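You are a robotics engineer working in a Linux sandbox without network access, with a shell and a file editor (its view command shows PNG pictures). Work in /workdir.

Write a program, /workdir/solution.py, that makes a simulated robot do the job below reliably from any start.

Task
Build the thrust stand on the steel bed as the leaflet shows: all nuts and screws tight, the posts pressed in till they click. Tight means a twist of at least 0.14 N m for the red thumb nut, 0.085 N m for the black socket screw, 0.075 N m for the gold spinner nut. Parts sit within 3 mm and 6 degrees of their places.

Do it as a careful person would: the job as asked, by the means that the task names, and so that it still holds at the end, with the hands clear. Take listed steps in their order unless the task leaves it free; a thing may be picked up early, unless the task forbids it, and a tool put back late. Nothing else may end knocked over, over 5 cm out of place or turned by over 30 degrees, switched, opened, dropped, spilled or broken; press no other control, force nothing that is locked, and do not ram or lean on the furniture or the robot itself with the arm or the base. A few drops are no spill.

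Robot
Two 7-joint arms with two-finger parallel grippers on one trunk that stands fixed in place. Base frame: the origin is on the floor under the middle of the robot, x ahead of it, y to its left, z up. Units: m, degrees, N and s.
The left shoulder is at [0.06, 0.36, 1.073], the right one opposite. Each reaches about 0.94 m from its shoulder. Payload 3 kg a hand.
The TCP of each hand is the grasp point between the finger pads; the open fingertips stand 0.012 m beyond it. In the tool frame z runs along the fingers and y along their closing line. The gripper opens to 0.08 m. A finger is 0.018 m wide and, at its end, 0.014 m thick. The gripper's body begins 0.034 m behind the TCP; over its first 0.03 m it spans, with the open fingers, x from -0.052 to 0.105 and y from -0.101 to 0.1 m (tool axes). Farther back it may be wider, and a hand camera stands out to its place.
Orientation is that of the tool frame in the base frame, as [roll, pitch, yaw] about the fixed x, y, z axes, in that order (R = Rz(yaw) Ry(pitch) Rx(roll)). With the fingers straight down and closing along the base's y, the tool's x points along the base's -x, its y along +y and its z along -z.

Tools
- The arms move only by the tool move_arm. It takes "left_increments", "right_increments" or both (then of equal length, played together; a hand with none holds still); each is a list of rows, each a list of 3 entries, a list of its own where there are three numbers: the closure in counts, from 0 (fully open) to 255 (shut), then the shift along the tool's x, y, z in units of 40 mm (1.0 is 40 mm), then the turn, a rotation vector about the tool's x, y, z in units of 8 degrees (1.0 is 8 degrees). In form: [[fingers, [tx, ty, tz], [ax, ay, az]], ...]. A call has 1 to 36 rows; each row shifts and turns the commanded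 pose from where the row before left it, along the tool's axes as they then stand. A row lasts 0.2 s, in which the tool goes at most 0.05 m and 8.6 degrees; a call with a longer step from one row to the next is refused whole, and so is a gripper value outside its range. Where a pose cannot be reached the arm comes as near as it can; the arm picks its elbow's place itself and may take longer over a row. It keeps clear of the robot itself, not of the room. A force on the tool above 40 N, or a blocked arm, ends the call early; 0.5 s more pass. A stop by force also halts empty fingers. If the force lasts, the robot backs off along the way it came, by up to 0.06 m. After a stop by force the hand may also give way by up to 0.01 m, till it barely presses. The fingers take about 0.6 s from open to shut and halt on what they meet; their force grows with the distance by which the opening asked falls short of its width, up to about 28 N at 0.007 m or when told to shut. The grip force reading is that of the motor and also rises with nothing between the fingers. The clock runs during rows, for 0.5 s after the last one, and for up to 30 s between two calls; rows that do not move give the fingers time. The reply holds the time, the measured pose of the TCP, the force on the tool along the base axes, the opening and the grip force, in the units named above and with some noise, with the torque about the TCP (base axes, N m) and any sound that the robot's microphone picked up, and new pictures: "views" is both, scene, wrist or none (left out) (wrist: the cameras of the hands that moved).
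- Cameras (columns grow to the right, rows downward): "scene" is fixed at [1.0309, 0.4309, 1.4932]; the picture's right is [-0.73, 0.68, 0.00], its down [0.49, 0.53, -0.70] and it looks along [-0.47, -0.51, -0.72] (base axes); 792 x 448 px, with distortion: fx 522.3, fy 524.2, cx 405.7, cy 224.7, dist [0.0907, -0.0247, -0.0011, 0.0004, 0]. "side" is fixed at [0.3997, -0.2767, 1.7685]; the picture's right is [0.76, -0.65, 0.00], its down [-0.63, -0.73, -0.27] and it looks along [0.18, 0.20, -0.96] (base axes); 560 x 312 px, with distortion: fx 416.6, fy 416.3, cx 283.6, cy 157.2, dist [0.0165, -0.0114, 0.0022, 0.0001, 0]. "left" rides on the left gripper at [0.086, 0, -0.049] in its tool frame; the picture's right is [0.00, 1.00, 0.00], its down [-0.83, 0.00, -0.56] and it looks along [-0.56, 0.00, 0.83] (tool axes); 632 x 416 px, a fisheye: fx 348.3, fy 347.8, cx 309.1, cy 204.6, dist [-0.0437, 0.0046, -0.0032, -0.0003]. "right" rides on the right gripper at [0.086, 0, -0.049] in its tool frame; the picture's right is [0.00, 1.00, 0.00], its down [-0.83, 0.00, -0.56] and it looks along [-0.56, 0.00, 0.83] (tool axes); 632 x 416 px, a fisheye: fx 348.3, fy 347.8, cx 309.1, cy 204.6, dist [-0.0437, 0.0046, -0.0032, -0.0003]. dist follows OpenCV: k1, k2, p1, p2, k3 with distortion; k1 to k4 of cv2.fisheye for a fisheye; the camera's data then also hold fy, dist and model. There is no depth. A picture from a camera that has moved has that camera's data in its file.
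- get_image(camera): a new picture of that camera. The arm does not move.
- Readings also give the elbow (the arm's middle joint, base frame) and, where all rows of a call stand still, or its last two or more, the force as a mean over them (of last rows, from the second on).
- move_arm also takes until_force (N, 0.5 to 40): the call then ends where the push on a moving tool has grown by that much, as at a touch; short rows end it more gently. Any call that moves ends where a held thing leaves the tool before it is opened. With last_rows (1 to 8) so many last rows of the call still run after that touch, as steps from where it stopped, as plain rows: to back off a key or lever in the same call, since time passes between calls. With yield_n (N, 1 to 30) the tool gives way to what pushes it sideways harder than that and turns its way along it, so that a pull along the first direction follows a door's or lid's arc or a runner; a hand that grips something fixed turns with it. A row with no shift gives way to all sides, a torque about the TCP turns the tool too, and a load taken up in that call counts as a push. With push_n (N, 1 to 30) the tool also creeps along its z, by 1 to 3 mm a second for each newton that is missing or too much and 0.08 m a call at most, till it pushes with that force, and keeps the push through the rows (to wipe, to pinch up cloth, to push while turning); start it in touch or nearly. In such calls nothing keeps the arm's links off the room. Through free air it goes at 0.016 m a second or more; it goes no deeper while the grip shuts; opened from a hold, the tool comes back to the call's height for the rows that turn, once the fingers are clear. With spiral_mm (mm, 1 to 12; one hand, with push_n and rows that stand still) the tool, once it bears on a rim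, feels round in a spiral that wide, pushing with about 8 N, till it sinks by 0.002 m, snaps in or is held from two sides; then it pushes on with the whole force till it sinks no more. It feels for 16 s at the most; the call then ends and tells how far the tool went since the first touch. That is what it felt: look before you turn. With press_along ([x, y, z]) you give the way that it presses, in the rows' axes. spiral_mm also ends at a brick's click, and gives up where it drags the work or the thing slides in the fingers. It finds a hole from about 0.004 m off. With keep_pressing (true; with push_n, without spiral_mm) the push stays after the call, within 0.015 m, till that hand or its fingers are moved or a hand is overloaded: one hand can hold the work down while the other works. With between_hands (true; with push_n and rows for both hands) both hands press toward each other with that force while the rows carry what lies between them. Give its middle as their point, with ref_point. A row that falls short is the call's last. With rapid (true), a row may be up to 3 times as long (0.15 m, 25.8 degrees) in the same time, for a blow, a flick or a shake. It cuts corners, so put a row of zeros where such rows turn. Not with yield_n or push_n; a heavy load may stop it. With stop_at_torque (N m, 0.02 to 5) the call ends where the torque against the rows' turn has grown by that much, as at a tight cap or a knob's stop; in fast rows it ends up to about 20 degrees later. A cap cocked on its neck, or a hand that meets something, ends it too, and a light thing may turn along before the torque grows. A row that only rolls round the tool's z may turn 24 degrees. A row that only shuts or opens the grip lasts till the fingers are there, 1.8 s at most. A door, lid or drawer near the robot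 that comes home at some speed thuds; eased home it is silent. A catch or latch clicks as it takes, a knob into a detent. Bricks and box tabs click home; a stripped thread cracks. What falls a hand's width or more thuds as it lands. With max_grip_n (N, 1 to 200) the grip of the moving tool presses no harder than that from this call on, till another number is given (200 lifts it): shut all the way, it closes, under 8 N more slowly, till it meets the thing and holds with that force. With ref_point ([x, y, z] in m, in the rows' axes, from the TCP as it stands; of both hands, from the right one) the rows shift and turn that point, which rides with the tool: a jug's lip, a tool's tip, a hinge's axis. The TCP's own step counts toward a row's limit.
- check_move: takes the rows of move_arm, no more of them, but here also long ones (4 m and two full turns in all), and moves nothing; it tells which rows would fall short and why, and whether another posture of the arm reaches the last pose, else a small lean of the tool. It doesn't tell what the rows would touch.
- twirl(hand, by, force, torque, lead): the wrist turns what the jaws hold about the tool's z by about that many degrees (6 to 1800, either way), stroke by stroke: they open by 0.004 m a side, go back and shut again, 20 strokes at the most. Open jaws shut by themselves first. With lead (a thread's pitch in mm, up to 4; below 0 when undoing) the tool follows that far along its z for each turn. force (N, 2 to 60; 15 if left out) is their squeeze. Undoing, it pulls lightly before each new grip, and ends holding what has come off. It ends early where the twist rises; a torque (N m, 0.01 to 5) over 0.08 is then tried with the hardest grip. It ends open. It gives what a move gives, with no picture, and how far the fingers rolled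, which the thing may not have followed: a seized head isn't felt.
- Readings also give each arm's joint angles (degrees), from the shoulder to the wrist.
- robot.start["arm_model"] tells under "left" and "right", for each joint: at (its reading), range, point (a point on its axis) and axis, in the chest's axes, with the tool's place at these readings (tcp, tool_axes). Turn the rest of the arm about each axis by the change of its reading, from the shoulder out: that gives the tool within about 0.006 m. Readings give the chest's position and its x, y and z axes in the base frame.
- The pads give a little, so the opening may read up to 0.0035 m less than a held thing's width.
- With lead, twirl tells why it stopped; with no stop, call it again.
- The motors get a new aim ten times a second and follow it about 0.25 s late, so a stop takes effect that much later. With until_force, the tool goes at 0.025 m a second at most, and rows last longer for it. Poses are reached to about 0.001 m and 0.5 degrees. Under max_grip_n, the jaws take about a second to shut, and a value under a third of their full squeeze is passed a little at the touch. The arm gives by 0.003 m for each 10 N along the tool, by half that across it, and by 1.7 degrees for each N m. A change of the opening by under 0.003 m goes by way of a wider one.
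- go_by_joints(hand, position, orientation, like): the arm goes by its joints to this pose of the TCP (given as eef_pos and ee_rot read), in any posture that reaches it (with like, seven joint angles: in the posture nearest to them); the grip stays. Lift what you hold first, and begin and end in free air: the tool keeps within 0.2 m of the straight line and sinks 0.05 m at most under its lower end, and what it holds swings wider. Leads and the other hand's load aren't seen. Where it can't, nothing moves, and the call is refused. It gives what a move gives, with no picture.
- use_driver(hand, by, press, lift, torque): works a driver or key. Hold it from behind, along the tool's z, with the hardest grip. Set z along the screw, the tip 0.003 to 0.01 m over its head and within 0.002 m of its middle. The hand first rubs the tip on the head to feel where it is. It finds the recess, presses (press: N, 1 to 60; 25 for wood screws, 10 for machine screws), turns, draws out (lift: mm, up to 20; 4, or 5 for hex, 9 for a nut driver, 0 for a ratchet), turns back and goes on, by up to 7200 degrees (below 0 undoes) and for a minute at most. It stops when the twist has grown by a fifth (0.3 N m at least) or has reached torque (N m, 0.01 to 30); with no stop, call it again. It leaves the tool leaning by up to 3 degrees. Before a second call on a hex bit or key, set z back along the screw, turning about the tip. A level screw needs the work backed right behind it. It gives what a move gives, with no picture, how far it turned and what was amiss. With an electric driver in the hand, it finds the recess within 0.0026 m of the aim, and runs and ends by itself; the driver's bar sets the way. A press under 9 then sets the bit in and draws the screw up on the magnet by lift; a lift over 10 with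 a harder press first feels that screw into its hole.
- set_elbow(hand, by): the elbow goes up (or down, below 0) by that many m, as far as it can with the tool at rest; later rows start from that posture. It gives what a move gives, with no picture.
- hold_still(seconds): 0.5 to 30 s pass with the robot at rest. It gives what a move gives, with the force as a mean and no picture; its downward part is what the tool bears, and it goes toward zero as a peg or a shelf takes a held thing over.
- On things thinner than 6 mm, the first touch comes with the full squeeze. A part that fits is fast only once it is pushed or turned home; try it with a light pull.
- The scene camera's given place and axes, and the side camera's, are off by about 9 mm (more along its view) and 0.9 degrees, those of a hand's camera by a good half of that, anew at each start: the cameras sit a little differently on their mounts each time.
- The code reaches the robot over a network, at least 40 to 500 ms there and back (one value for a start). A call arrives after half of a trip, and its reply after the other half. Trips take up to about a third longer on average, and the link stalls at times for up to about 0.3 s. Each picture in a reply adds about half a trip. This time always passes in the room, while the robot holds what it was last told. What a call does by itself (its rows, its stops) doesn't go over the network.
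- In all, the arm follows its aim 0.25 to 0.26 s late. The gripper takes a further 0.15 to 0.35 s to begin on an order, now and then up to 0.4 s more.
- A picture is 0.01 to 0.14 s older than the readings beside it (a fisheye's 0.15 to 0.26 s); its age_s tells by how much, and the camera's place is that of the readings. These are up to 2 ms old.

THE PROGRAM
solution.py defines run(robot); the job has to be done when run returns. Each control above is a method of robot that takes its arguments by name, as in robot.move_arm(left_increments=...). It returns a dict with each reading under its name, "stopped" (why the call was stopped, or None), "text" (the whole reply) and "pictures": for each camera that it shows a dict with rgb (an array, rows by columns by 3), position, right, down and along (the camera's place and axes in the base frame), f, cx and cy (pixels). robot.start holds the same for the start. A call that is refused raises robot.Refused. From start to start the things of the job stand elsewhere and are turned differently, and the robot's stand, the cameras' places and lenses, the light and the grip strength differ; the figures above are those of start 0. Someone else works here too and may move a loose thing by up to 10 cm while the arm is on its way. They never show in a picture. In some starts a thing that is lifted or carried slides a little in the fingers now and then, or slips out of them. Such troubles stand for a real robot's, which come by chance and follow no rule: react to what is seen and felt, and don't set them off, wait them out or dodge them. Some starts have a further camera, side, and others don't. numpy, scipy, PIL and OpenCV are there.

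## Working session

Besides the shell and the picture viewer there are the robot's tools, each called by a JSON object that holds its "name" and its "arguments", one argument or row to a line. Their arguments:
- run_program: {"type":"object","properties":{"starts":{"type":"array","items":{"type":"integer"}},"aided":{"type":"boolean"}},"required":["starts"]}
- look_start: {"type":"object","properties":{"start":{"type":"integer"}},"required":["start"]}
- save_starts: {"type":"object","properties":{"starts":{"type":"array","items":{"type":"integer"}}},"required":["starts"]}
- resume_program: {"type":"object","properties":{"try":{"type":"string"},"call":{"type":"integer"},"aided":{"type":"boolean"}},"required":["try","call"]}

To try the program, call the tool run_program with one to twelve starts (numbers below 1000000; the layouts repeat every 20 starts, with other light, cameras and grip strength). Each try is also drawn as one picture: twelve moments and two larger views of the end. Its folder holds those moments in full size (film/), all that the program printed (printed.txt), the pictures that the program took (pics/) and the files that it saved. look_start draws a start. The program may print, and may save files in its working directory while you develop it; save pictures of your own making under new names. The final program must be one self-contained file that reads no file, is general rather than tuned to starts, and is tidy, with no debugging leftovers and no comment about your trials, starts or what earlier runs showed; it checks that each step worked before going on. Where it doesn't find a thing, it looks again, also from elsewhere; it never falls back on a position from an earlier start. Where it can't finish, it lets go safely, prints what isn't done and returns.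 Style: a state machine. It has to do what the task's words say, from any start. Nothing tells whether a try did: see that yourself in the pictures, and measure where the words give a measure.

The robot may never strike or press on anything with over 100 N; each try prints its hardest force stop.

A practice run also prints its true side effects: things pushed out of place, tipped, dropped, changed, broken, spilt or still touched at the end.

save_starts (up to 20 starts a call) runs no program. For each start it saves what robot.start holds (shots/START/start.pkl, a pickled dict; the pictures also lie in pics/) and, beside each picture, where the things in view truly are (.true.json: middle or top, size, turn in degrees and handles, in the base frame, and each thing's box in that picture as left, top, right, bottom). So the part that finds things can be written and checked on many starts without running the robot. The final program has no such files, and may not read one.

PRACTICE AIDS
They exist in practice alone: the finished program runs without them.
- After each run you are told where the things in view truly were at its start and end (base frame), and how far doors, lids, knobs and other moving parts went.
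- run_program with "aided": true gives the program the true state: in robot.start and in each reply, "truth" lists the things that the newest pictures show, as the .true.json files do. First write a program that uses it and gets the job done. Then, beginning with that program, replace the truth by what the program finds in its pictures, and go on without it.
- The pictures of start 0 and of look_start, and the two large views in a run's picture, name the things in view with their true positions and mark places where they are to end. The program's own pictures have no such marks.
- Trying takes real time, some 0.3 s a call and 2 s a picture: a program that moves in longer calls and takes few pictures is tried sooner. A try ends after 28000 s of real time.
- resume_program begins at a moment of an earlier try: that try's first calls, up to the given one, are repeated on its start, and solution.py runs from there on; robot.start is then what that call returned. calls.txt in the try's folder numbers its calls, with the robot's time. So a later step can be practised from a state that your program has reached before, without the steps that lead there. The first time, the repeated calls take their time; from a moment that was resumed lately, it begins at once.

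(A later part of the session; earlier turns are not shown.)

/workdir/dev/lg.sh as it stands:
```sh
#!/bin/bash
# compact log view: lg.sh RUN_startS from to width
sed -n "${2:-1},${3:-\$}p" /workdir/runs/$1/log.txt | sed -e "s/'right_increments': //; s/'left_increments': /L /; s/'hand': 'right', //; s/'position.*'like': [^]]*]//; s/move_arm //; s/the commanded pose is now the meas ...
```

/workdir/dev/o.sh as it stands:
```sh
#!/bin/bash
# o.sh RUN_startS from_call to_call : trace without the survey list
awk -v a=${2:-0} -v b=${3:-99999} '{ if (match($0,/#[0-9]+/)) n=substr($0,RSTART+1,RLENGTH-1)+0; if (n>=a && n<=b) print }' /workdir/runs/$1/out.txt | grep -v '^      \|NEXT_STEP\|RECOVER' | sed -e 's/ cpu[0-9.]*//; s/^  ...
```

```bash
cd /workdir/dev; echo == 29; ./o.sh 018_start29 302 312; ./lg.sh 018_start29 305 312 200; echo == 34; ./o.sh 018_start34 236 275; ./lg.sh 018_start34 240 252 200; grep -n "above 40\|40 N" ../runs/018_start34/log.txt | cut -c1-300
```

```text
== 29
#302 candidates 0.58(405.7,-282.6,756.5 y145.9 l96.0) 0.51(405.7,-282.4,756.1 y146.0 l96.4) 0.51(405.7,-282.4,756.1 y146.0 l96.4)
#302 examine 0.58 (405.7,-282.6,756.5 y145.9 l96.0) motor err(0.1,-0.8,-1.0) yaw-0.1 tl96
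#302 t929 GRIP motor sb1.0
grasp right tool(420.9,-260.0,757.5 y-124.1 l20.0) [0. 0. 4.] open44
#304 settle 0.63 (405.2,-282.9,756.5 y146.3 l96.0) motor err(-0.6,-1.0,-1.0) yaw0.3 tl96
grasp right tool(420.3,-260.2,757.5 y-123.7 l20.0) [0. 0. 4.] open44
!! #311 Trouble the fingers met something on their way to the motor
#312 t954 LOCATE motor sb2.0
#305 {1 rows g115} t944.1 p[0.42,-0.2602,0.8281] r[-179.9,20.1,56.0] F[-0.8,0.6,-0.2] w0.0437 gf0.0  
#306 {12 rows g115,until_force: 3.0} t947.2 p[0.42,-0.2586,0.7831] r[-179.9,20.1,56.0] F[0.0,0.0,-0.3] w0.0437 gf0.0  
#307 {1 rows g115} t948.2 p[0.4194,-0.261,0.7829] r[-179.9,20.1,56.5] F[0.7,0.2,0.5] w0.0437 gf0.2  
#308 {1 rows g115} t949.1 p[0.4206,-0.2608,0.782] r[-179.9,20.1,56.5] F[0.3,-0.3,0.2] w0.0437 gf0.2  
#309 {1 rows g115} t950.1 p[0.4204,-0.2604,0.7825] r[179.9,19.9,56.0] F[0.9,-1.2,-1.3] w0.0437 gf0.1  
#310 {7 rows g115,until_force: 3.0} t951.3 p[0.4202,-0.2604,0.7808] r[179.9,19.9,56.0] F[0.1,0.2,0.1] w0.0437 gf0.0 STOP stopped in row 2: TOUCH
#311 {6 rows g115,until_force: 3.0} t952.4 p[0.4201,-0.2604,0.7808] r[179.9,20.0,56.0] F[0.6,-0.3,0.5] w0.0437 gf0.1 STOP stopped in row 2: TOUCH
#312 {3 rows g115} t953.8 p[0.4206,-0.261,0.8311] r[179.9,19.9,56.0] F[-0.7,-0.3,-1.0] w0.0437 gf0.1  
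== 34
#238 in hand 0.88 moved(-0.1,0.1,-0.0) turned 0.0 screw err(0.6,0.3,-0.5) yaw0.0 tl0
#238 settle 0.90 (587.4,-224.6,749.6 y-89.5 l0.0) bed err(0.1,-0.6,-0.4) yaw0.5 tl0
#238 settle 0.90 (587.4,-224.6,749.6 y-89.5 l0.0) bed err(0.1,-0.6,-0.4) yaw0.5 tl0
#238 t756 CARRY screw sb0.0
#241 in hand 0.76 moved(0.3,0.1,0.4) turned 0.0 screw err(0.1,-0.2,0.0) yaw0.0 tl0
#241 settle 0.98 (587.4,-224.8,749.6 y-89.6 l0.0) bed err(0.2,-0.8,-0.4) yaw0.4 tl0
#241 settle 0.98 (587.4,-224.8,749.6 y-89.6 l0.0) bed err(0.2,-0.8,-0.4) yaw0.4 tl0
#241 t762 SET_IN screw sb0.0
!! #244 Trouble the screw touched something too early
#245 t769 CARRY screw sb1.0
#248 in hand 0.80 moved(-0.1,-0.1,-0.2) turned 0.1 screw err(0.4,0.6,-0.0) yaw0.0 tl0
#248 settle 0.98 (587.3,-225.1,749.6 y-89.6 l0.0) bed err(0.1,-1.1,-0.4) yaw0.4 tl0
#248 settle 0.98 (587.3,-225.1,749.6 y-89.6 l0.0) bed err(0.1,-1.1,-0.4) yaw0.4 tl0
#248 t772 SET_IN screw sb1.0
!! #251 Trouble the screw touched something too early
#252 t778 CARRY screw sb2.0
#255 in hand 0.87 moved(-0.1,0.1,0.3) turned 0.0 screw err(0.1,0.5,-0.1) yaw0.0 tl0
#255 settle 0.98 (587.2,-224.9,749.6 y-89.6 l0.0) bed err(-0.0,-0.9,-0.4) yaw0.4 tl0
#255 settle 0.98 (587.2,-224.9,749.6 y-89.6 l0.0) bed err(-0.0,-0.9,-0.4) yaw0.4 tl0
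#255 t782 SET_IN screw sb2.0
!! #258 Trouble the screw touched something too early
#259 t788 CARRY screw sb3.0
#262 in hand 0.81 moved(0.1,-0.1,-0.1) turned 0.1 screw err(0.1,0.4,-0.2) yaw0.0 tl0
#262 settle 0.98 (587.3,-224.9,749.6 y-89.6 l0.0) bed err(0.0,-0.9,-0.4) yaw0.4 tl0
#262 settle 0.98 (587.3,-224.9,749.6 y-89.6 l0.0) bed err(0.0,-0.9,-0.4) yaw0.4 tl0
#262 t792 SET_IN screw sb3.0
!! #265 Trouble the screw touched something too early
#266 t798 CARRY screw sb4.0
#269 in hand 0.82 moved(-0.0,0.1,0.2) turned 0.0 screw err(0.1,0.3,-0.0) yaw0.0 tl0
#269 settle 0.98 (587.2,-224.5,749.6 y-89.5 l0.0) bed err(-0.0,-0.5,-0.4) yaw0.5 tl0
#269 settle 0.98 (587.2,-224.5,749.6 y-89.5 l0.0) bed err(-0.0,-0.5,-0.4) yaw0.5 tl0
#269 t801 SET_IN screw sb4.0
#240 {1 rows g255} t761.1 p[0.5879,-0.2025,0.8477] r[-179.9,-0.1,-90.1] F[0.6,-0.8,0.1] w0.0086 gf42.7  stops so far: 1,the hardest at 40 N
#241 {1 rows g255,views: wrist} t762.1 p[0.5879,-0.2027,0.8479] r[-179.9,-0.1,-90.1] F[-0.3,1.0,0.7] w0.0086 gf43.5  stops so far: 1,the hardest at 40 N
#242 {1 rows g255} t763.4 p[0.5873,-0.2036,0.8468] r[-179.9,-0.1,-90.1] F[0.4,-0.5,0.1] w0.0086 gf42.9  stops so far: 1,the hardest at 40 N
#243 {9 rows g255,until_force: 3.0} t766.1 p[0.5872,-0.2019,0.8196] r[-179.9,-0.1,-90.0] F[-0.6,-0.6,0.9] w0.0086 gf43.5 STOP stopped in row 9: TOUCH| stopped in row 9: TOUCH; the commanded pose now l
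#244 {2 rows g255,until_force: 3.0} t767.2 p[0.587,-0.2024,0.8197] r[-179.9,-0.1,-90.1] F[-0.5,-0.3,0.3] w0.0086 gf43.3 STOP stopped in row 2: TOUCH| stopped in row 2: TOUCH; the commanded pose now li
#245 {3 rows g255} t768.6 p[0.5865,-0.2016,0.8688] r[-179.9,-0.1,-90.1] F[-0.5,-0.2,-0.2] w0.0086 gf43.1  stops so far: 1,the hardest at 40 N
#246 {4 rows g255} t770.2 p[0.5875,-0.2014,0.8665] r[-179.9,-0.1,-89.6] F[0.2,-0.1,-0.8] w0.0086 gf43.2  stops so far: 1,the hardest at 40 N
#247 {1 rows g255} t771.1 p[0.5863,-0.2018,0.8446] r[-179.9,-0.1,-89.5] F[-0.6,0.3,0.1] w0.0086 gf42.8  stops so far: 1,the hardest at 40 N
#248 {1 rows g255,views: wrist} t772.0 p[0.5863,-0.2018,0.845] r[-179.9,-0.1,-89.6] F[0.5,0.6,-0.4] w0.0086 gf42.7  stops so far: 1,the hardest at 40 N
#249 {1 rows g255} t773.4 p[0.587,-0.2024,0.846] r[-179.9,-0.1,-89.6] F[0.5,-0.7,0.1] w0.0086 gf43.3  stops so far: 1,the hardest at 40 N
#250 {8 rows g255,until_force: 3.0} t775.8 p[0.5875,-0.2021,0.8196] r[-179.9,-0.1,-89.6] F[-0.2,-0.2,0.0] w0.0086 gf42.5 STOP stopped in row 8: TOUCH| stopped in row 8: TOUCH; the commanded pose now l
#251 {2 rows g255,until_force: 3.0} t777.0 p[0.5876,-0.202,0.8196] r[-179.9,-0.1,-89.6] F[0.7,-0.1,0.4] w0.0086 gf42.4 STOP stopped in row 2: TOUCH| stopped in row 2: TOUCH; the commanded pose now lie
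#252 {3 rows g255} t778.3 p[0.5874,-0.2013,0.8701] r[179.9,0.2,-89.5] F[0.3,0.1,-0.3] w0.0086 gf42.7  stops so far: 1,the hardest at 40 N
44:#44 [197] move_arm {'right_increments': '1 rows g255'} q[50, 42, 3, 107, -11, 28, -126] t116.5 p[0.4476, 0.1472, 0.7589] r[179.9, -4.8, 8.0] F[0.5, -1.0, -0.9] M[-0.01, -0.03, 0.01] w0.0233 gf43.0 STOP stopped in row 1 (right hand): the force on the tool passed its limit at 40 N (the readings are
45:#45 [201] move_arm {'right_increments': '10 rows g255', 'until_force': 14} q[49, 37, 4, 109, -11, 31, -127] t119.2 p[0.4474, 0.1475, 0.8045] r[179.9, -4.7, 8.0] F[0.1, -0.1, -1.9] M[0.02, 0.04, 0.0] w0.0233 gf43.1  stops so far: 1, the hardest at 40 N
46:#46 [204] move_arm {'right_increments': '1 rows g255', 'views': 'wrist'} q[49, 37, 4, 109, -11, 31, -127] t120.2 p[0.4473, 0.1474, 0.8042] r[179.9, -4.7, 8.0] F[-0.6, -0.8, -1.5] M[0.02, 0.03, 0.02] w0.0233 gf43.2  stops so far: 1, the hardest at 40 N
47:#47 [212] move_arm {'right_increments': '25 rows g255'} q[44, 27, -18, 118, 6, 39, -67] t126.3 p[0.5875, -0.1116, 0.8506] r[179.9, -5.0, -90.1] F[0.6, -0.6, -1.6] M[0.03, -0.02, -0.02] w0.0233 gf42.4  stops so far: 1, the hardest at 40 N
48:#48 [216] move_arm {'right_increments': '1 rows g255', 'views': 'wrist'} q[44, 27, -18, 118, 6, 39, -67] t127.2 p[0.5875, -0.1115, 0.8506] r[179.9, -5.0, -90.1] F[-0.5, 0.8, -1.4] M[0.03, 0.03, 0.02] w0.0233 gf43.1  stops so far: 1, the hardest at 40 N
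49:#49 [218] move_arm {'right_increments': '1 rows g255'} q[44, 27, -18, 119, 6, 38, -67] t128.6 p[0.5876, -0.1115, 0.8507] r[-179.9, -4.7, -90.5] F[-1.5, -0.4, -1.2] M[0.0, 0.01, 0.01] w0.0233 gf43.2  stops so far: 1, the hardest at 40 N
50:#50 [220] move_arm {'right_increments': '8 rows g255', 'until_force': 3.0} q[42, 31, -16, 118, 7, 35, -68] t131.0 p[0.5885, -0.1124, 0.818] r[-179.9, -4.7, -90.5] F[0.3, -0.2, -1.4] M[-0.02, -0.03, -0.03] w0.0233 gf43.3  stops so far: 1, the hardest at 40 N
51:#51 [221] move_arm {'right_increments': '1 rows g255'} q[42, 31, -16, 118, 7, 35, -67] t131.9 p[0.588, -0.111, 0.8173] r[-179.9, -4.7, -90.5] F[0.2, -0.3, -1.7] M[-0.01, 0.04, 0.01] w0.0233 gf42.9  stops so far: 1, the hardest at 40 N
52:#52 [223] move_arm {'right_increments': '1 rows g255'} q[42, 31, -16, 118, 7, 35, -68] t132.8 p[0.5887, -0.1122, 0.8177] r[-179.9, -4.7, -90.0] F[-0.3, 0.1, -1.0] M[0.04, 0.0, -0.02] w0.0233 gf42.6  stops so far: 1, the hardest at 40 N
53:#53 [224] move_arm {'right_increments': '1 rows g255'} q[42, 31, -16, 118, 8, 35, -68] t133.8 p[0.5868, -0.111, 0.8178] r[179.8, -4.5, -90.3] F[0.5, 0.5, -1.9] M[0.06, 0.0, 0.03] w0.0233 gf43.1  stops so far: 1, the hardest at 40 N
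54:#54 [226] move_arm {'right_increments': '1 rows g255'} q[42, 31, -16, 118, 8, 35, -68] t134.7 p[0.5879, -0.1117, 0.818] r[179.8, -4.5, -90.3] F[0.2, 0.8, -1.7] M[0.0, 0.0, -0.02] w0.0233 gf42.7  stops so far: 1, the hardest at 40 N
55:#55 [228] move_arm {'right_increments': '26 rows g255', 'until_force': 3.0} q[42, 31, -16, 118, 8, 34, -68] t136.5 p[0.5882, -0.1121, 0.8127] r[179.8, -4.4, -90.3] F[-1.2, 1.7, -2.0] M[0.01, 0.03, -0.03] w0.0233 gf43.3 STOP stopped in row 5 (right hand): the force on the tool changed by as much a
56:#56 [230] move_arm {'right_increments': '23 rows g255', 'until_force': 3.0} q[42, 31, -16, 118, 8, 34, -68] t137.7 p[0.5879, -0.1123, 0.8135] r[179.8, -4.5, -90.3] F[0.3, -0.5, -1.9] M[0.02, 0.03, 0.03] w0.0233 gf42.6 STOP stopped in row 2 (right hand): the force on the tool changed by as much as
57:#57 [261] move_arm {'right_increments': '4 rows g255', 'push_n': 7, 'press_along': [-0.07845909572776649, -0.003479890901853046, 0.9969112601705793], 'spiral_mm': 3} q[38, 37, -12, 116, 8, 31, -68] t157.2 p[0.5875, -0.1119, 0.769] r[179.3, -4.4, -90.3] F[0.7, -0.2, -2.1] M[0.0, 0.02, 0.02] w0.023
58:#58 [264] move_arm {'right_increments': '1 rows g128'} q[39, 37, -12, 116, 8, 31, -68] t158.6 p[0.5875, -0.1118, 0.7691] r[179.3, -4.4, -90.3] F[0.3, -0.6, 0.4] M[0.01, -0.01, -0.02] w0.0403 gf0.0  stops so far: 1, the hardest at 40 N
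59:#59 [265] move_arm {'right_increments': '3 rows g128'} q[40, 29, -14, 118, 5, 37, -66] t160.1 p[0.5868, -0.1121, 0.8297] r[179.3, -4.4, -90.4] F[0.1, -0.3, 0.0] M[0.02, -0.03, -0.01] w0.0403 gf0.1  stops so far: 1, the hardest at 40 N
60:#60 [268] move_arm {'right_increments': '1 rows g128', 'views': 'wrist'} q[40, 29, -14, 118, 5, 37, -66] t161.1 p[0.587, -0.112, 0.8296] r[179.3, -4.4, -90.3] F[-0.4, 0.4, 0.1] M[0.01, 0.01, -0.01] w0.0403 gf0.0  stops so far: 1, the hardest at 40 N
61:#61 [270] move_arm {'right_increments': '10 rows g128'} q[41, 10, -22, 152, -1, 21, -53] t164.2 p[0.452, -0.2366, 0.8236] r[-179.8, -5.0, -106.2] F[-0.5, 0.1, 0.4] M[-0.01, 0.02, -0.01] w0.0403 gf0.0  stops so far: 1, the hardest at 40 N
62:#62 [273] move_arm {'right_increments': '1 rows g128', 'views': 'wrist'} q[41, 10, -22, 152, -1, 22, -53] t165.1 p[0.4521, -0.2366, 0.8235] r[-179.9, -5.1, -106.2] F[-0.2, 0.8, -0.8] M[-0.02, -0.03, -0.01] w0.0403 gf0.0  stops so far: 1, the hardest at 40 N
63:#63 [274] move_arm {'right_increments': '1 rows g128'} q[41, 10, -22, 152, -1, 22, -53] t166.4 p[0.4516, -0.2371, 0.8235] r[-179.9, -5.1, -106.2] F[0.2, -0.3, 0.6] M[0.02, -0.01, 0.02] w0.0403 gf0.1  stops so far: 1, the hardest at 40 N
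64:#64 [277] move_arm {'right_increments': '12 rows g128', 'until_force': 3.0} q[39, 19, -18, 151, 7, 15, -58] t169.7 p[0.4524, -0.239, 0.7788] r[-179.9, -5.0, -106.6] F[0.1, 0.2, 0.4] M[-0.02, 0.0, 0.02] w0.0403 gf0.0  stops so far: 1, the hardest at 40 N
65:#65 [278] move_arm {'right_increments': '1 rows g128'} q[39, 18, -18, 151, 7, 15, -58] t170.7 p[0.4523, -0.2391, 0.7799] r[-179.9, -5.0, -106.6] F[0.3, -0.2, -0.1] M[0.03, 0.01, 0.01] w0.0403 gf0.0  stops so far: 1, the hardest at 40 N
66:#66 [279] move_arm {'right_increments': '1 rows g128'} q[39, 19, -18, 151, 7, 15, -58] t171.6 p[0.4521, -0.2389, 0.779] r[-179.9, -5.0, -106.7] F[0.2, -0.1, -0.3] M[0.0, 0.03, 0.0] w0.0403 gf0.1  stops so far: 1, the hardest at 40 N
67:#67 [280] move_arm {'right_increments': '7 rows g128', 'until_force': 3.0} q[36, 23, -15, 149, 9, 11, -60] t173.8 p[0.4521, -0.2384, 0.7554] r[-180.0, -5.0, -106.6] F[0.1, 0.1, 0.6] M[-0.01, -0.01, 0.02] w0.0403 gf0.1  stops so far: 1, the hardest at 40 N
68:#68 [282] move_arm {'right_increments': '1 rows g255'} q[36, 23, -15, 149, 9, 11, -60] t175.2 p[0.452, -0.2385, 0.7554] r[-179.9, -5.0, -106.6] F[-1.7, -0.7, 4.5] M[-0.49, 0.09, -0.01] w0.0237 gf42.9  stops so far: 1, the hardest at 40 N
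69:#69 [287] move_arm {'right_increments': '10 rows g255', 'until_force': 14} q[41, 15, -20, 152, 4, 18, -56] t177.9 p[0.4517, -0.2389, 0.7991] r[-179.9, -5.0, -106.6] F[0.2, 0.0, -2.4] M[0.01, -0.03, 0.02] w0.0237 gf43.6  stops so far: 1, the hardest at 40 N
70:#70 [290] move_arm {'right_increments': '1 rows g255', 'views': 'wrist'} q[41, 15, -20, 152, 4, 18, -56] t178.8 p[0.4516, -0.2389, 0.799] r[-179.9, -5.0, -106.6] F[-0.6, -0.2, -2.4] M[-0.02, -0.03, -0.01] w0.0237 gf42.7  stops so far: 1, the hardest at 40 N
71:#71 [296] move_arm {'right_increments': '9 rows g255'} q[37, 24, -16, 124, 4, 35, -71] t181.8 p[0.587, -0.1696, 0.8478] r[179.9, -4.8, -90.0] F[-0.5, 0.2, -1.9] M[0.05, 0.0, 0.0] w0.0237 gf43.1  stops so far: 1, the hardest at 40 N
72:#72 [299] move_arm {'right_increments': '1 rows g255', 'views': 'wrist'} q[37, 24, -16, 124, 4, 35, -72] t182.8 p[0.5875, -0.1705, 0.8484] r[179.9, -4.8, -89.6] F[-0.5, 0.6, -1.3] M[0.03, 0.0, 0.01] w0.0237 gf43.4  stops so far: 1, the hardest at 40 N
73:#73 [300] move_arm {'right_increments': '1 rows g255'} q[37, 24, -16, 124, 4, 35, -72] t184.1 p[0.5878, -0.1703, 0.8476] r[179.9, -4.8, -89.6] F[0.6, 0.5, -1.5] M[0.01, 0.0, -0.01] w0.0237 gf42.8  stops so far: 1, the hardest at 40 N
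74:#74 [304] move_arm {'right_increments': '8 rows g255', 'until_force': 3.0} q[36, 28, -15, 123, 5, 32, -72] t186.4 p[0.5878, -0.1705, 0.8144] r[179.9, -4.8, -89.5] F[1.2, -0.1, -2.0] M[0.01, 0.03, -0.01] w0.0237 gf43.6  stops so far: 1, the hardest at 40 N
75:#75 [305] move_arm {'right_increments': '1 rows g255'} q[36, 28, -15, 123, 5, 32, -72] t187.4 p[0.587, -0.1713, 0.8139] r[179.9, -4.8, -90.1] F[0.4, 0.1, -1.8] M[0.01, 0.02, 0.02] w0.0237 gf42.6  stops so far: 1, the hardest at 40 N
76:#76 [307] move_arm {'right_increments': '1 rows g255'} q[36, 28, -15, 123, 5, 32, -72] t188.4 p[0.588, -0.1706, 0.8144] r[179.9, -4.8, -90.1] F[0.3, 0.6, -2.2] M[0.0, -0.01, -0.02] w0.0237 gf43.0  stops so far: 1, the hardest at 40 N
77:#77 [309] move_arm {'right_increments': '1 rows g255'} q[36, 28, -15, 123, 5, 32, -72] t189.3 p[0.5879, -0.1707, 0.8144] r[179.9, -4.8, -90.1] F[-0.3, 0.5, -2.3] M[0.01, 0.01, 0.0] w0.0237 gf43.2  stops so far: 1, the hardest at 40 N
78:#78 [316] move_arm {'right_increments': '20 rows g255', 'until_force': 3.0} q[35, 32, -14, 122, 6, 29, -72] t193.3 p[0.588, -0.1704, 0.7855] r[179.9, -4.8, -90.1] F[-0.5, 0.0, -2.0] M[0.02, 0.0, 0.01] w0.0237 gf43.4 STOP stopped in row 16 (right hand): the force on the tool changed by as much as 
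79:#79 [317] move_arm {'right_increments': '6 rows g255', 'until_force': 3.0} q[35, 32, -14, 122, 6, 29, -72] t194.4 p[0.588, -0.1704, 0.7858] r[179.9, -4.8, -90.1] F[0.2, -0.3, -2.3] M[0.02, 0.01, 0.0] w0.0237 gf43.1 STOP stopped in row 2 (right hand): the force on the tool changed by as much as wa
80:#80 [320] move_arm {'right_increments': '4 rows g255', 'push_n': 6, 'press_along': [-0.0836778433322318, -0.001739207253661545, 0.996491341503475]} q[34, 33, -13, 122, 6, 28, -72] t195.9 p[0.5882, -0.1705, 0.7774] r[180.0, -4.8, -90.0] F[-0.3, -0.9, 2.8] M[0.01, -0.02, 0.14] w0.0237 gf43.4  stops
< truncated lines 101-594 >
...2, 0.8379] r[-179.9, 0.1, -60.2] F[0.0, 0.0, -0.4] M[0.01, -0.01, 0.03] w0.0801 gf0.0  stops so far: 2, the hardest at 40 N
575:#575 [2922] move_arm {'right_increments': '3 rows g0'} q[-3, 21, 32, 124, -17, 39, -79] t1778.8 p[0.5546, -0.0889, 0.887] r[-179.9, 0.2, -60.2] F[0.4, -0.5, 0.3] M[0.0, 0.01, 0.02] w0.0801 gf0.0  stops so far: 2, the hardest at 40 N
576:#576 [2923] move_arm {'right_increments': '6 rows g0'} q[-1, 14, 29, 122, -24, 47, -76] t1780.8 p[0.5706, -0.1166, 0.9439] r[-180.0, -10.2, -60.3] F[0.1, -1.2, -0.2] M[0.0, 0.0, -0.01] w0.0801 gf0.2  stops so far: 2, the hardest at 40 N
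577:#577 [2925] move_arm {'right_increments': '1 rows g0', 'views': 'wrist'} q[-1, 14, 29, 122, -24, 47, -76] t1781.7 p[0.5707, -0.1165, 0.944] r[-179.9, -10.2, -60.3] F[0.3, 0.1, -0.4] M[0.0, 0.02, 0.02] w0.0801 gf0.0  stops so far: 2, the hardest at 40 N
578:#578 [2928] move_arm {'right_increments': '15 rows g0'} q[3, 4, 26, 137, -3, 40, 1] t1785.6 p[0.497, -0.12, 0.9354] r[-179.7, 0.1, -150.4] F[-0.2, 0.3, 0.0] M[0.01, -0.01, -0.03] w0.0801 gf0.1  stops so far: 2, the hardest at 40 N
579:#579 [2930] move_arm {'right_increments': '1 rows g0', 'views': 'wrist'} q[3, 4, 26, 137, -3, 40, 1] t1786.5 p[0.497, -0.12, 0.9353] r[-179.7, 0.1, -150.3] F[0.3, 0.0, 0.4] M[-0.06, -0.01, 0.01] w0.0801 gf0.0  stops so far: 2, the hardest at 40 N
580:#580 [2938] move_arm {'right_increments': '8 rows g0'} q[7, 29, 23, 113, -15, 51, 9] t1793.3 p[0.5641, -0.0821, 0.8562] r[-179.8, -9.8, -150.3] F[-1.1, -0.3, -0.9] M[0.02, -0.02, 0.0] w0.0801 gf0.1  stops so far: 2, the hardest at 40 N
581:#581 [2939] move_arm {'right_increments': '1 rows g0'} q[7, 31, 22, 113, -16, 49, 10] t1794.3 p[0.5643, -0.0819, 0.8386] r[-179.8, -9.7, -150.3] F[0.2, 0.3, 0.4] M[0.01, -0.03, -0.03] w0.0801 gf0.1  stops so far: 2, the hardest at 40 N
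582:#582 [2941] move_arm {'right_increments': '1 rows g0', 'views': 'wrist'} q[7, 31, 22, 113, -16, 49, 10] t1795.2 p[0.5642, -0.082, 0.8385] r[-179.8, -9.7, -150.4] F[-0.8, -0.5, -0.7] M[-0.04, 0.03, -0.02] w0.0801 gf0.0  stops so far: 2, the hardest at 40 N
583:#583 [2942] move_arm {'right_increments': '2 rows g0'} q[6, 24, 24, 113, -12, 55, 8] t1796.5 p[0.5635, -0.0822, 0.8974] r[-179.8, -9.7, -150.4] F[0.5, -0.7, -0.9] M[0.02, 0.0, 0.02] w0.0801 gf0.0  stops so far: 2, the hardest at 40 N
584:#584 [2943] go_by_joints {'hand': 'right', 'position': [0.5646472812422368, -0.08242007173080372, 0.8944730161561261], 'orientation': [-180.0, -10.000000000000002, -150.20000000000007], 'like': [42.99685479065114, 23.609324997621048, -14.99999824859358, 112.98249798912376, 7.0937318669063005, 54
585:#585 [2946] move_arm {'right_increments': '16 rows g0'} q[25, 22, 3, 125, -2, 33, -90] t1802.5 p[0.5544, -0.0893, 0.8532] r[-179.9, 0.1, -60.4] F[-0.6, -0.2, 0.0] M[-0.02, -0.01, -0.02] w0.0801 gf0.1  stops so far: 2, the hardest at 40 N
586:#586 [2947] move_arm {'right_increments': '1 rows g0'} q[27, 24, 1, 124, -1, 31, -90] t1803.4 p[0.5539, -0.0899, 0.8372] r[-179.9, 0.2, -60.4] F[0.6, -0.1, 0.4] M[0.01, -0.05, -0.01] w0.0801 gf0.0  stops so far: 2, the hardest at 40 N
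587:#587 [2949] move_arm {'right_increments': '1 rows g0', 'views': 'wrist'} q[27, 24, 1, 124, -1, 31, -90] t1804.4 p[0.5539, -0.0897, 0.8367] r[-179.9, 0.2, -60.4] F[0.4, -0.1, 0.2] M[0.0, 0.03, -0.02] w0.0801 gf0.1  stops so far: 2, the hardest at 40 N
588:#588 [2954] move_arm {'right_increments': '3 rows g0'} q[27, 18, 2, 125, -1, 38, -90] t1808.7 p[0.5539, -0.0898, 0.8885] r[-179.9, 0.2, -60.5] F[0.1, 0.6, -1.3] M[0.01, 0.05, -0.02] w0.0801 gf0.0  stops so far: 2, the hardest at 40 N
589:#589 [2956] move_arm {'right_increments': '6 rows g0'} q[30, 12, -2, 123, -14, 45, -83] t1810.7 p[0.5713, -0.1189, 0.9426] r[-180.0, -10.3, -60.1] F[1.0, -0.8, -0.3] M[0.0, 0.01, -0.03] w0.0801 gf0.0  stops so far: 2, the hardest at 40 N
590:#590 [2957] move_arm {'right_increments': '1 rows g0', 'views': 'wrist'} q[30, 12, -2, 123, -14, 45, -83] t1811.7 p[0.5712, -0.1187, 0.9424] r[-180.0, -10.3, -60.1] F[-0.3, -0.1, -0.4] M[0.03, -0.01, 0.02] w0.0801 gf0.0  stops so far: 2, the hardest at 40 N
591:#591 [2959] move_arm {'right_increments': '15 rows g0'} q[33, 4, -5, 137, 0, 40, -1] t1815.6 p[0.4978, -0.1214, 0.9326] r[-179.8, 0.1, -150.1] F[-1.0, -0.4, 0.4] M[0.05, 0.0, -0.01] w0.0801 gf0.0  stops so far: 2, the hardest at 40 N
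592:#592 [2961] move_arm {'right_increments': '1 rows g0', 'views': 'wrist'} q[33, 4, -5, 137, 0, 40, -2] t1816.6 p[0.4979, -0.1214, 0.9325] r[-179.8, 0.0, -150.0] F[-0.3, 0.3, -0.3] M[0.0, 0.02, 0.0] w0.0801 gf0.0  stops so far: 2, the hardest at 40 N
593:#593 [2969] move_arm {'right_increments': '8 rows g0'} q[34, 28, -6, 113, 3, 49, -3] t1823.0 p[0.5653, -0.0832, 0.8511] r[-179.9, -10.0, -150.1] F[0.5, -0.3, -0.7] M[0.0, 0.02, 0.01] w0.0801 gf0.2  stops so far: 2, the hardest at 40 N
594:#594 [2969] move_arm {'right_increments': '1 rows g0'} q[34, 29, -5, 113, 3, 48, -3] t1824.0 p[0.5653, -0.0835, 0.8349] r[-179.9, -9.9, -150.1] F[-0.4, 0.7, 0.5] M[-0.04, 0.0, -0.01] w0.0801 gf0.1  stops so far: 2, the hardest at 40 N
595:#595 [2971] move_arm {'right_increments': '1 rows g0', 'views': 'wrist'} q[34, 29, -5, 113, 3, 47, -3] t1825.0 p[0.5652, -0.0834, 0.8349] r[-179.9, -9.9, -150.1] F[0.2, 0.2, 0.8] M[-0.03, 0.03, 0.02] w0.0801 gf0.1  stops so far: 2, the hardest at 40 N
596:#596 [2974] move_arm {'right_increments': '16 rows g0'} q[18, 23, 11, 124, -8, 34, -86] t1829.1 p[0.5552, -0.0907, 0.8513] r[179.9, -0.2, -60.2] F[0.5, -0.2, -0.3] M[0.0, 0.02, 0.02] w0.0801 gf0.0  stops so far: 2, the hardest at 40 N
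597:#597 [2975] move_arm {'right_increments': '1 rows g0'} q[18, 25, 10, 124, -8, 32, -85] t1830.0 p[0.5551, -0.0903, 0.8361] r[179.9, -0.2, -60.2] F[-0.3, 0.6, 0.2] M[-0.01, 0.02, 0.0] w0.0801 gf0.1  stops so far: 2, the hardest at 40 N
598:#598 [2977] move_arm {'right_increments': '1 rows g0', 'views': 'wrist'} q[18, 25, 10, 124, -8, 32, -85] t1831.0 p[0.555, -0.0905, 0.8361] r[179.9, -0.2, -60.3] F[0.3, -0.9, 0.0] M[0.02, 0.0, 0.0] w0.0801 gf0.1  stops so far: 2, the hardest at 40 N
599:#599 [2985] move_arm {'right_increments': '3 rows g0'} q[17, 19, 12, 124, -6, 38, -86] t1836.8 p[0.5542, -0.0897, 0.8848] r[179.9, -0.2, -60.3] F[0.7, -0.9, 0.1] M[0.01, 0.02, -0.02] w0.0801 gf0.0  stops so far: 2, the hardest at 40 N
600:#600 [2987] move_arm {'right_increments': '6 rows g0'} q[19, 12, 8, 123, -17, 46, -80] t1838.8 p[0.569, -0.1177, 0.942] r[179.9, -10.2, -60.4] F[0.3, -0.1, 0.4] M[-0.03, 0.04, 0.02] w0.0801 gf0.1  stops so far: 2, the hardest at 40 N
601:#601 [2989] move_arm {'right_increments': '1 rows g0', 'views': 'wrist'} q[19, 12, 8, 123, -17, 46, -80] t1839.7 p[0.569, -0.1177, 0.9419] r[180.0, -10.2, -60.4] F[0.8, 0.0, 0.8] M[-0.02, 0.01, 0.01] w0.0801 gf0.0  stops so far: 2, the hardest at 40 N
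602:#602 [2992] move_arm {'right_increments': '15 rows g0'} q[23, 3, 6, 137, 0, 40, -1] t1843.7 p[0.4981, -0.1217, 0.9371] r[179.8, 0.0, -150.2] F[-0.2, -0.4, -0.3] M[-0.03, 0.04, 0.01] w0.0801 gf0.0  stops so far: 2, the hardest at 40 N
603:#603 [2994] move_arm {'right_increments': '1 rows g0', 'views': 'wrist'} q[23, 3, 6, 137, 0, 40, -1] t1844.7 p[0.4981, -0.1216, 0.9371] r[179.8, 0.0, -150.1] F[0.8, -0.2, 0.4] M[0.01, 0.01, 0.0] w0.0801 gf0.1  stops so far: 2, the hardest at 40 N
604:#604 [3003] move_arm {'right_increments': '8 rows g0'} q[26, 27, 2, 113, -2, 50, 0] t1851.8 p[0.5668, -0.0833, 0.8536] r[180.0, -10.0, -150.1] F[-0.2, 0.0, -0.4] M[-0.01, 0.0, -0.05] w0.0801 gf0.0  stops so far: 2, the hardest at 40 N
605:#605 [3004] move_arm {'right_increments': '1 rows g0'} q[26, 29, 2, 113, -2, 48, 0] t1852.7 p[0.567, -0.0832, 0.8358] r[180.0, -10.0, -150.1] F[-0.1, -0.1, 0.7] M[-0.04, -0.02, 0.03] w0.0801 gf0.1  stops so far: 2, the hardest at 40 N
606:#606 [3006] move_arm {'right_increments': '1 rows g0', 'views': 'wrist'} q[26, 29, 2, 113, -2, 48, 0] t1853.7 p[0.5669, -0.0832, 0.8356] r[180.0, -10.0, -150.1] F[0.3, 0.8, 1.7] M[0.05, 0.01, 0.03] w0.0801 gf0.2  stops so far: 2, the hardest at 40 N
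607:#607 [3009] move_arm {'right_increments': '16 rows g0'} q[10, 23, 18, 124, -13, 34, -82] t1857.8 p[0.5561, -0.0904, 0.8539] r[-180.0, -0.2, -60.1] F[0.2, 0.6, 0.2] M[0.04, 0.01, 0.01] w0.0801 gf0.0  stops so far: 2, the hardest at 40 N
608:#608 [3009] move_arm {'right_increments': '1 rows g0'} q[11, 25, 17, 124, -14, 33, -82] t1858.8 p[0.555, -0.0889, 0.8377] r[179.9, -0.2, -60.1] F[0.7, 0.1, -0.5] M[-0.02, 0.0, 0.0] w0.0801 gf0.0  stops so far: 2, the hardest at 40 N
609:#609 [3011] move_arm {'right_increments': '1 rows g0', 'views': 'wrist'} q[11, 25, 17, 124, -14, 33, -82] t1859.7 p[0.5552, -0.0891, 0.8376] r[179.9, -0.2, -60.1] F[0.0, -0.4, -1.3] M[0.0, -0.02, 0.02] w0.0801 gf0.0  stops so far: 2, the hardest at 40 N
610:#610 [3019] move_arm {'right_increments': '3 rows g0'} q[9, 19, 20, 124, -11, 38, -84] t1865.5 p[0.5559, -0.0909, 0.8871] r[179.9, -0.2, -60.2] F[-0.4, 0.8, -0.2] M[-0.03, -0.01, 0.0] w0.0801 gf0.1  stops so far: 2, the hardest at 40 N
611:#611 [3020] move_arm {'right_increments': '6 rows g0'} q[11, 13, 17, 123, -19, 46, -79] t1867.5 p[0.57, -0.1196, 0.943] r[-179.9, -9.6, -60.2] F[0.1, 0.5, -0.3] M[0.02, -0.01, 0.0] w0.0801 gf0.0  stops so far: 2, the hardest at 40 N
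612:#612 [3022] move_arm {'right_increments': '1 rows g0', 'views': 'wrist'} q[11, 13, 17, 123, -19, 46, -80] t1868.5 p[0.5699, -0.1197, 0.943] r[-179.8, -9.6, -60.2] F[-0.1, 0.2, -0.7] M[-0.01, -0.02, -0.02] w0.0801 gf0.0  stops so far: 2, the hardest at 40 N
613:#613 [3025] move_arm {'right_increments': '15 rows g0'} q[15, 3, 14, 137, -1, 40, 0] t1872.5 p[0.4975, -0.1212, 0.9361] r[179.9, 0.0, -150.4] F[0.5, -0.6, 0.0] M[0.0, -0.03, -0.02] w0.0801 gf0.1  stops so far: 2, the hardest at 40 N
614:#614 [3027] move_arm {'right_increments': '1 rows g0', 'views': 'wrist'} q[15, 3, 14, 137, -1, 40, 0] t1873.4 p[0.4977, -0.1211, 0.9361] r[179.9, 0.0, -150.3] F[0.2, 0.7, -0.3] M[0.02, 0.06, 0.04] w0.0801 gf0.0  stops so far: 2, the hardest at 40 N
615:#615 [3035] move_arm {'right_increments': '8 rows g0'} q[17, 27, 12, 114, -7, 50, 4] t1880.5 p[0.5647, -0.0845, 0.8543] r[179.9, -9.9, -150.4] F[0.1, -0.8, 0.1] M[-0.04, -0.01, 0.02] w0.0801 gf0.1  stops so far: 2, the hardest at 40 N
616:#616 [3036] move_arm {'right_increments': '1 rows g0'} q[18, 29, 12, 113, -8, 48, 4] t1881.5 p[0.565, -0.0835, 0.8393] r[179.9, -9.9, -150.4] F[0.3, 0.1, -0.5] M[0.0, -0.05, 0.02] w0.0801 gf0.0  stops so far: 2, the hardest at 40 N
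617:#617 [3037] move_arm {'right_increments': '1 rows g0', 'views': 'wrist'} q[18, 29, 12, 114, -8, 48, 4] t1882.4 p[0.565, -0.0839, 0.8392] r[179.9, -9.9, -150.4] F[0.7, 0.1, 0.3] M[0.0, 0.0, -0.01] w0.0801 gf0.0  stops so far: 2, the hardest at 40 N
618:#618 [3040] move_arm {'right_increments': '16 rows g0'} q[1, 25, 27, 124, -19, 35, -78] t1886.5 p[0.5548, -0.09, 0.8537] r[-179.7, 0.4, -60.3] F[0.0, 0.9, 0.4] M[0.03, 0.02, 0.02] w0.0801 gf0.0  stops so far: 2, the hardest at 40 N
619:#619 [3041] move_arm {'right_increments': '1 rows g0'} q[2, 27, 26, 124, -20, 33, -77] t1887.5 p[0.5539, -0.0889, 0.8388] r[-179.7, 0.4, -60.3] F[-0.1, -0.9, -0.2] M[0.0, -0.01, 0.02] w0.0801 gf0.0  stops so far: 2, the hardest at 40 N
620:#620 [3042] move_arm {'right_increments': '1 rows g0', 'views': 'wrist'} q[2, 27, 26, 124, -20, 33, -77] t1888.5 p[0.5539, -0.089, 0.8388] r[-179.7, 0.4, -60.3] F[-0.1, 0.2, 0.2] M[0.0, 0.02, 0.0] w0.0801 gf0.2  stops so far: 2, the hardest at 40 N
621:#621 [3049] move_arm {'right_increments': '3 rows g0'} q[-1, 20, 29, 125, -15, 38, -81] t1893.3 p[0.5534, -0.0906, 0.8878] r[-179.7, 0.4, -60.4] F[0.8, 0.8, -0.2] M[0.0, 0.0, 0.0] w0.0801 gf0.0  stops so far: 2, the hardest at 40 N
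622:#622 [3050] move_arm {'right_increments': '6 rows g0'} q[1, 14, 27, 122, -23, 47, -76] t1895.3 p[0.5721, -0.1179, 0.9433] r[179.8, -10.1, -60.4] F[0.2, -0.2, 0.3] M[0.02, -0.04, -0.04] w0.0801 gf0.1  stops so far: 2, the hardest at 40 N
623:#623 [3052] move_arm {'right_increments': '1 rows g0', 'views': 'wrist'} q[1, 14, 27, 122, -23, 47, -76] t1896.3 p[0.5722, -0.1179, 0.9432] r[179.8, -10.1, -60.4] F[0.3, 0.2, 0.7] M[-0.02, -0.01, -0.01] w0.0801 gf0.0  stops so far: 2, the hardest at 40 N
624:#624 [3056] move_arm {'right_increments': '15 rows g0'} q[6, 4, 23, 136, -3, 41, 1] t1900.2 p[0.4989, -0.1198, 0.9354] r[-179.8, -0.4, -150.4] F[-0.4, 0.1, 0.3] M[0.0, 0.01, 0.02] w0.0801 gf0.2  stops so far: 2, the hardest at 40 N
625:#625 [3058] move_arm {'right_increments': '1 rows g0', 'views': 'wrist'} q[6, 4, 23, 136, -3, 41, 1] t1901.2 p[0.499, -0.1199, 0.9354] r[-179.8, -0.4, -150.3] F[-0.1, -0.8, 1.1] M[-0.02, -0.02, -0.01] w0.0801 gf0.0  stops so far: 2, the hardest at 40 N
626:#626 [3067] move_arm {'right_increments': '8 rows g0'} q[11, 29, 19, 112, -12, 51, 8] t1908.2 p[0.5658, -0.0798, 0.8567] r[-179.7, -10.3, -150.4] F[-0.2, 0.0, -0.1] M[0.03, -0.01, 0.01] w0.0801 gf0.1  stops so far: 2, the hardest at 40 N
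627:#627 [3068] move_arm {'right_increments': '1 rows g0'} q[11, 31, 18, 113, -13, 49, 8] t1909.2 p[0.565, -0.0813, 0.8375] r[-179.7, -10.2, -150.4] F[-1.1, -0.5, -0.8] M[-0.01, 0.01, 0.0] w0.0801 gf0.2  stops so far: 2, the hardest at 40 N
628:#628 [3070] move_arm {'right_increments': '1 rows g0', 'views': 'wrist'} q[11, 31, 19, 113, -13, 49, 8] t1910.1 p[0.565, -0.0813, 0.8376] r[-179.7, -10.2, -150.4] F[-0.3, 0.5, -0.8] M[0.0, -0.02, -0.02] w0.0801 gf0.0  stops so far: 2, the hardest at 40 N
629:#629 [3071] move_arm {'right_increments': '2 rows g0'} q[10, 24, 20, 113, -10, 55, 7] t1911.4 p[0.564, -0.0811, 0.8944] r[-179.7, -10.1, -150.5] F[0.6, -0.7, 0.0] M[0.04, 0.04, -0.06] w0.0801 gf0.1  stops so far: 2, the hardest at 40 N
630:#630 [3073] go_by_joints {'hand': 'right', 'position': [0.5647646902763059, -0.08268692882199846, 0.8944723490850335], 'orientation': [179.99999999999997, -10.000000000000014, -150.39999999999998], 'like': [42.96113143233085, 23.605913952818515, -14.999998255472569, 112.98733018986013, 7.1277220
631:#631 [3076] move_arm {'right_increments': '16 rows g0'} q[25, 22, 3, 124, -2, 33, -89] t1917.3 p[0.5553, -0.0891, 0.8526] r[-179.8, 0.0, -60.4] F[0.5, 0.6, 0.1] M[0.0, 0.0, -0.02] w0.0801 gf0.0  stops so far: 2, the hardest at 40 N
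632:#632 [3077] move_arm {'right_increments': '1 rows g0'} q[27, 24, 1, 124, -1, 31, -90] t1918.2 p[0.5547, -0.0897, 0.8374] r[-179.8, 0.0, -60.5] F[0.1, 0.2, 0.0] M[0.03, 0.02, 0.0] w0.0801 gf0.2  stops so far: 2, the hardest at 40 N
633:#633 [3079] move_arm {'right_increments': '1 rows g0', 'views': 'wrist'} q[27, 24, 1, 124, -1, 31, -90] t1919.1 p[0.5547, -0.0898, 0.8372] r[-179.8, 0.0, -60.5] F[0.2, 0.6, 0.2] M[-0.03, 0.0, -0.03] w0.0801 gf0.2  stops so far: 2, the hardest at 40 N
634:#634 [3091] move_arm {'right_increments': '31 rows g0'} q[13, -25, -9, 137, -4, 68, 6] t1930.2 p[0.4792, -0.3408, 1.1181] r[179.8, 0.1, 179.9] F[0.6, -0.7, 0.4] M[-0.01, 0.02, -0.03] w0.0801 gf0.1  stops so far: 2, the hardest at 40 N
```

```bash
cd /workdir/dev; echo == 45; ./o.sh 018_start45 412 530 150 | grep -v "settle.*bed\|^grasp" | head -70; echo == 21;  ./o.sh 018_start21 316 346 150 | grep -v "settle.*bed"
```

```text
== 45
#415 posture [-8.0, 18.0, 29.0, 114.0, -6.0, 60.0, 22.0] -> [32.0, 17.0, -15.0, 114.0, 8.0, 60.0, 12.0] got [31.0, 17.0, -13.0, 114.0, 8.0, 60.0, 12.0
#417 candidates 0.70(588.9,-175.0,808.9 y-89.6 l2.0) 0.70(588.9,-175.1,809.0 y-89.6 l2.0) 0.34(587.9,-175.0,815.3 y-87.7 l1.5)
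#417 examine 0.70 (588.9,-175.0,808.9 y-89.6 l2.0) propeller err(0.0,-0.0,-0.6) yaw0.4 tl0
#417 t1558 GRIP spinner nut sb0.0
#417 t1558 STAGE spinner nut sb0.0
#433 t1592 LOCATE spinner nut sb1.0
#437 candidates 0.86(394.2,77.1,739.4 y-0.0 l0.0) 0.79(394.5,76.9,740.0 y-0.5 l2.2) 0.35(381.3,76.3,747.6 y-179.2 l92.0)
#441 candidates 0.57(394.5,77.2,739.4 y0.0 l0.0) 0.53(394.2,77.3,739.5 y-1.7 l2.0) 0.52(394.2,77.3,739.5 y-1.6 l2.0)
#441 examine 0.57 (394.5,77.2,739.4 y0.0 l0.0) spinner err(0.5,-0.8,-0.6) yaw0.0 tl0
#441 t1613 GRIP spinner nut sb1.0
#443 settle 0.59 (394.4,77.5,739.4 y0.0 l0.0) spinner err(0.4,-0.5,-0.6) yaw0.0 tl0
#453 in hand 0.34 moved(-0.0,0.0,-0.2) turned 0.0 spinner err(0.7,0.8,-0.6) yaw0.0 tl0
#453 t1632 CARRY spinner nut sb1.0
INJECTED drop of spinner nut row 8
!! #455 Dropped injected drop of the spinner nut
#456 t1638 LOCATE spinner nut sb2.0
#460 candidates 0.60(550.9,-92.9,749.4 y-0.0 l0.0) 0.47(550.9,-93.4,750.0 y-0.8 l0.9) 0.34(557.0,-90.7,757.6 y25.8 l92.0)
#466 candidates 0.39(551.2,-93.0,749.4 y-0.0 l0.0) 0.39(550.7,-91.5,749.7 y40.4 l8.3) 0.39(551.0,-90.6,751.5 y-100.0 l15.0)
#466 examine 0.39 (551.2,-93.0,749.4 y-0.0 l0.0) spinner err(1.2,-1.0,-0.6) yaw0.0 tl0
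#470 candidates 0.19(599.0,-76.9,791.6 y0.6 l92.0) 0.18(585.7,-57.6,791.2 y-96.6 l77.0) 0.17(587.5,-57.7,791.6 y72.2 l92.0)
#470 examine 0.19 (599.0,-76.9,791.6 y0.6 l92.0) spinner err(38.0,14.9,30.2) yaw0.0 tl0
#474 candidates 0.13(581.3,-112.9,791.6 y83.6 l92.0) 0.13(585.9,-114.4,794.1 y75.2 l107.0) 0.13(570.3,-103.3,790.4 y-29.1 l62.0)
#474 examine 0.13 (581.3,-112.9,791.6 y83.6 l92.0) spinner err(30.1,-31.9,30.2) yaw0.0 tl0
#476 posture [48.0, 23.0, -24.0, 118.0, 13.0, 42.0, 2.0] -> [10.0, 21.0, 15.0, 119.0, -8.0, 41.0, 16.0] got [10.0, 21.0, 15.0, 119.0, -8.0, 42.0, 16.0
#488 candidates 0.76(550.6,-93.1,749.4 y0.0 l0.0) 0.76(550.7,-93.1,748.3 y-0.7 l1.2) 0.31(542.0,-95.8,757.6 y-160.0 l92.0)
#494 candidates 0.58(550.7,-93.0,749.4 y-0.0 l0.0) 0.56(550.8,-92.6,749.7 y-0.8 l2.1) 0.55(550.8,-92.7,749.8 y-1.0 l1.8)
#494 examine 0.58 (550.7,-93.0,749.4 y-0.0 l0.0) spinner err(0.7,-1.0,-0.6) yaw0.0 tl0
#494 t1743 GRIP spinner nut sb2.0
#496 posture [5.0, 20.0, 24.0, 124.0, -13.0, 38.0, -7.0] -> [59.0, 21.0, -30.0, 123.0, 17.0, 39.0, -28.0] got [56.0, 21.0, -27.0, 123.0, 15.0, 39.0, -
#498 settle 0.70 (550.9,-92.4,749.4 y-0.0 l0.0) spinner err(0.9,-0.4,-0.6) yaw0.0 tl0
#508 in hand 0.41 moved(-0.7,0.1,0.9) turned 0.3 spinner err(-0.5,0.6,0.3) yaw0.0 tl0
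#508 t1769 CARRY spinner nut sb2.0
#510 in hand 0.58 moved(0.2,0.1,-0.4) turned 0.0 spinner err(-0.8,0.2,-0.4) yaw0.0 tl0
#510 t1772 SET_IN spinner nut sb2.0
#521 t1847 CHECK spinner nut sb2.0
#522 holder 0.78 (588.4,-174.8,821.0 y-6.8 l1.2) rel (0.2,0.3,2.6 y82.5 l1.2) spinner err(0.3,-0.1,-0.0) yaw0.0 tl0
#522 holder 0.77 (588.4,-174.8,821.3 y-6.8 l0.7) rel (0.2,0.3,2.9 y82.5 l0.7) spinner err(0.5,0.1,0.3) yaw0.0 tl0
#522 t1848 TWIRL spinner nut sb2.0
== 21
#320 candidates 0.72(786.4,-236.0,741.8 y152.4 l77.1) 0.72(786.4,-236.0,741.8 y153.4 l77.1) 0.70(786.5,-236.1,742.7 y145.2 l81.0)
#320 examine 0.72 (786.4,-236.0,741.8 y152.4 l77.1) screw err(0.2,0.0,-0.2) yaw0.0 tl78
#320 t997 GRIP screw sb1.0
grasp right tool(516.9,-496.3,764.8 y-90.0 l10.0) [-6.5  0.   9.5] open26
#323 settle 0.83 (516.5,-504.4,739.6 y-0.0 l0.0) screw err(-0.5,0.6,-0.4) yaw0.0 tl0
grasp right tool(516.5,-496.4,764.8 y-90.0 l10.0) [-6.5  0.   9.5] open26
#329 in hand 0.82 moved(0.1,0.0,-0.2) turned 0.0 screw err(0.1,0.7,-0.6) yaw0.0 tl1
#329 t1019 CARRY screw sb1.0
INJECTED drop of screw row 12
!! #331 Dropped injected drop of the screw
#332 t1026 LOCATE screw sb2.0
#334 posture [74.0, 26.0, -66.0, 120.0, 17.0, 49.0, 74.0] -> [11.0, 11.0, 0.0, 120.0, -15.0, 49.0, 95.0] got [12.0, 11.0, -0.0, 120.0, -15.0, 49.0, 95
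#338 candidates 0.58(634.4,-151.2,801.6 y-180.0 l180.0) 0.49(634.9,-151.1,799.0 y179.9 l178.7) 0.39(634.6,-195.6,801.6 y180.0 l180.0)
#342 candidates 0.26(643.5,-145.7,801.6 y180.0 l180.0) 0.24(642.5,-152.1,801.3 y180.0 l150.0) 0.22(628.7,-152.2,801.6 y-180.0 l180.0)
#342 examine 0.26 (643.5,-145.7,801.6 y180.0 l180.0) screw err(-135.5,85.3,48.6) yaw0.0 tl78
#346 candidates 0.26(652.1,-198.5,752.6 y101.5 l80.4) 0.25(652.1,-198.5,752.7 y91.7 l81.0) 0.20(639.2,-204.4,801.6 y-180.0 l180.0)
#346 examine 0.26 (652.1,-198.5,752.6 y101.5 l80.4) screw err(-128.3,41.3,10.1) yaw0.0 tl78
```

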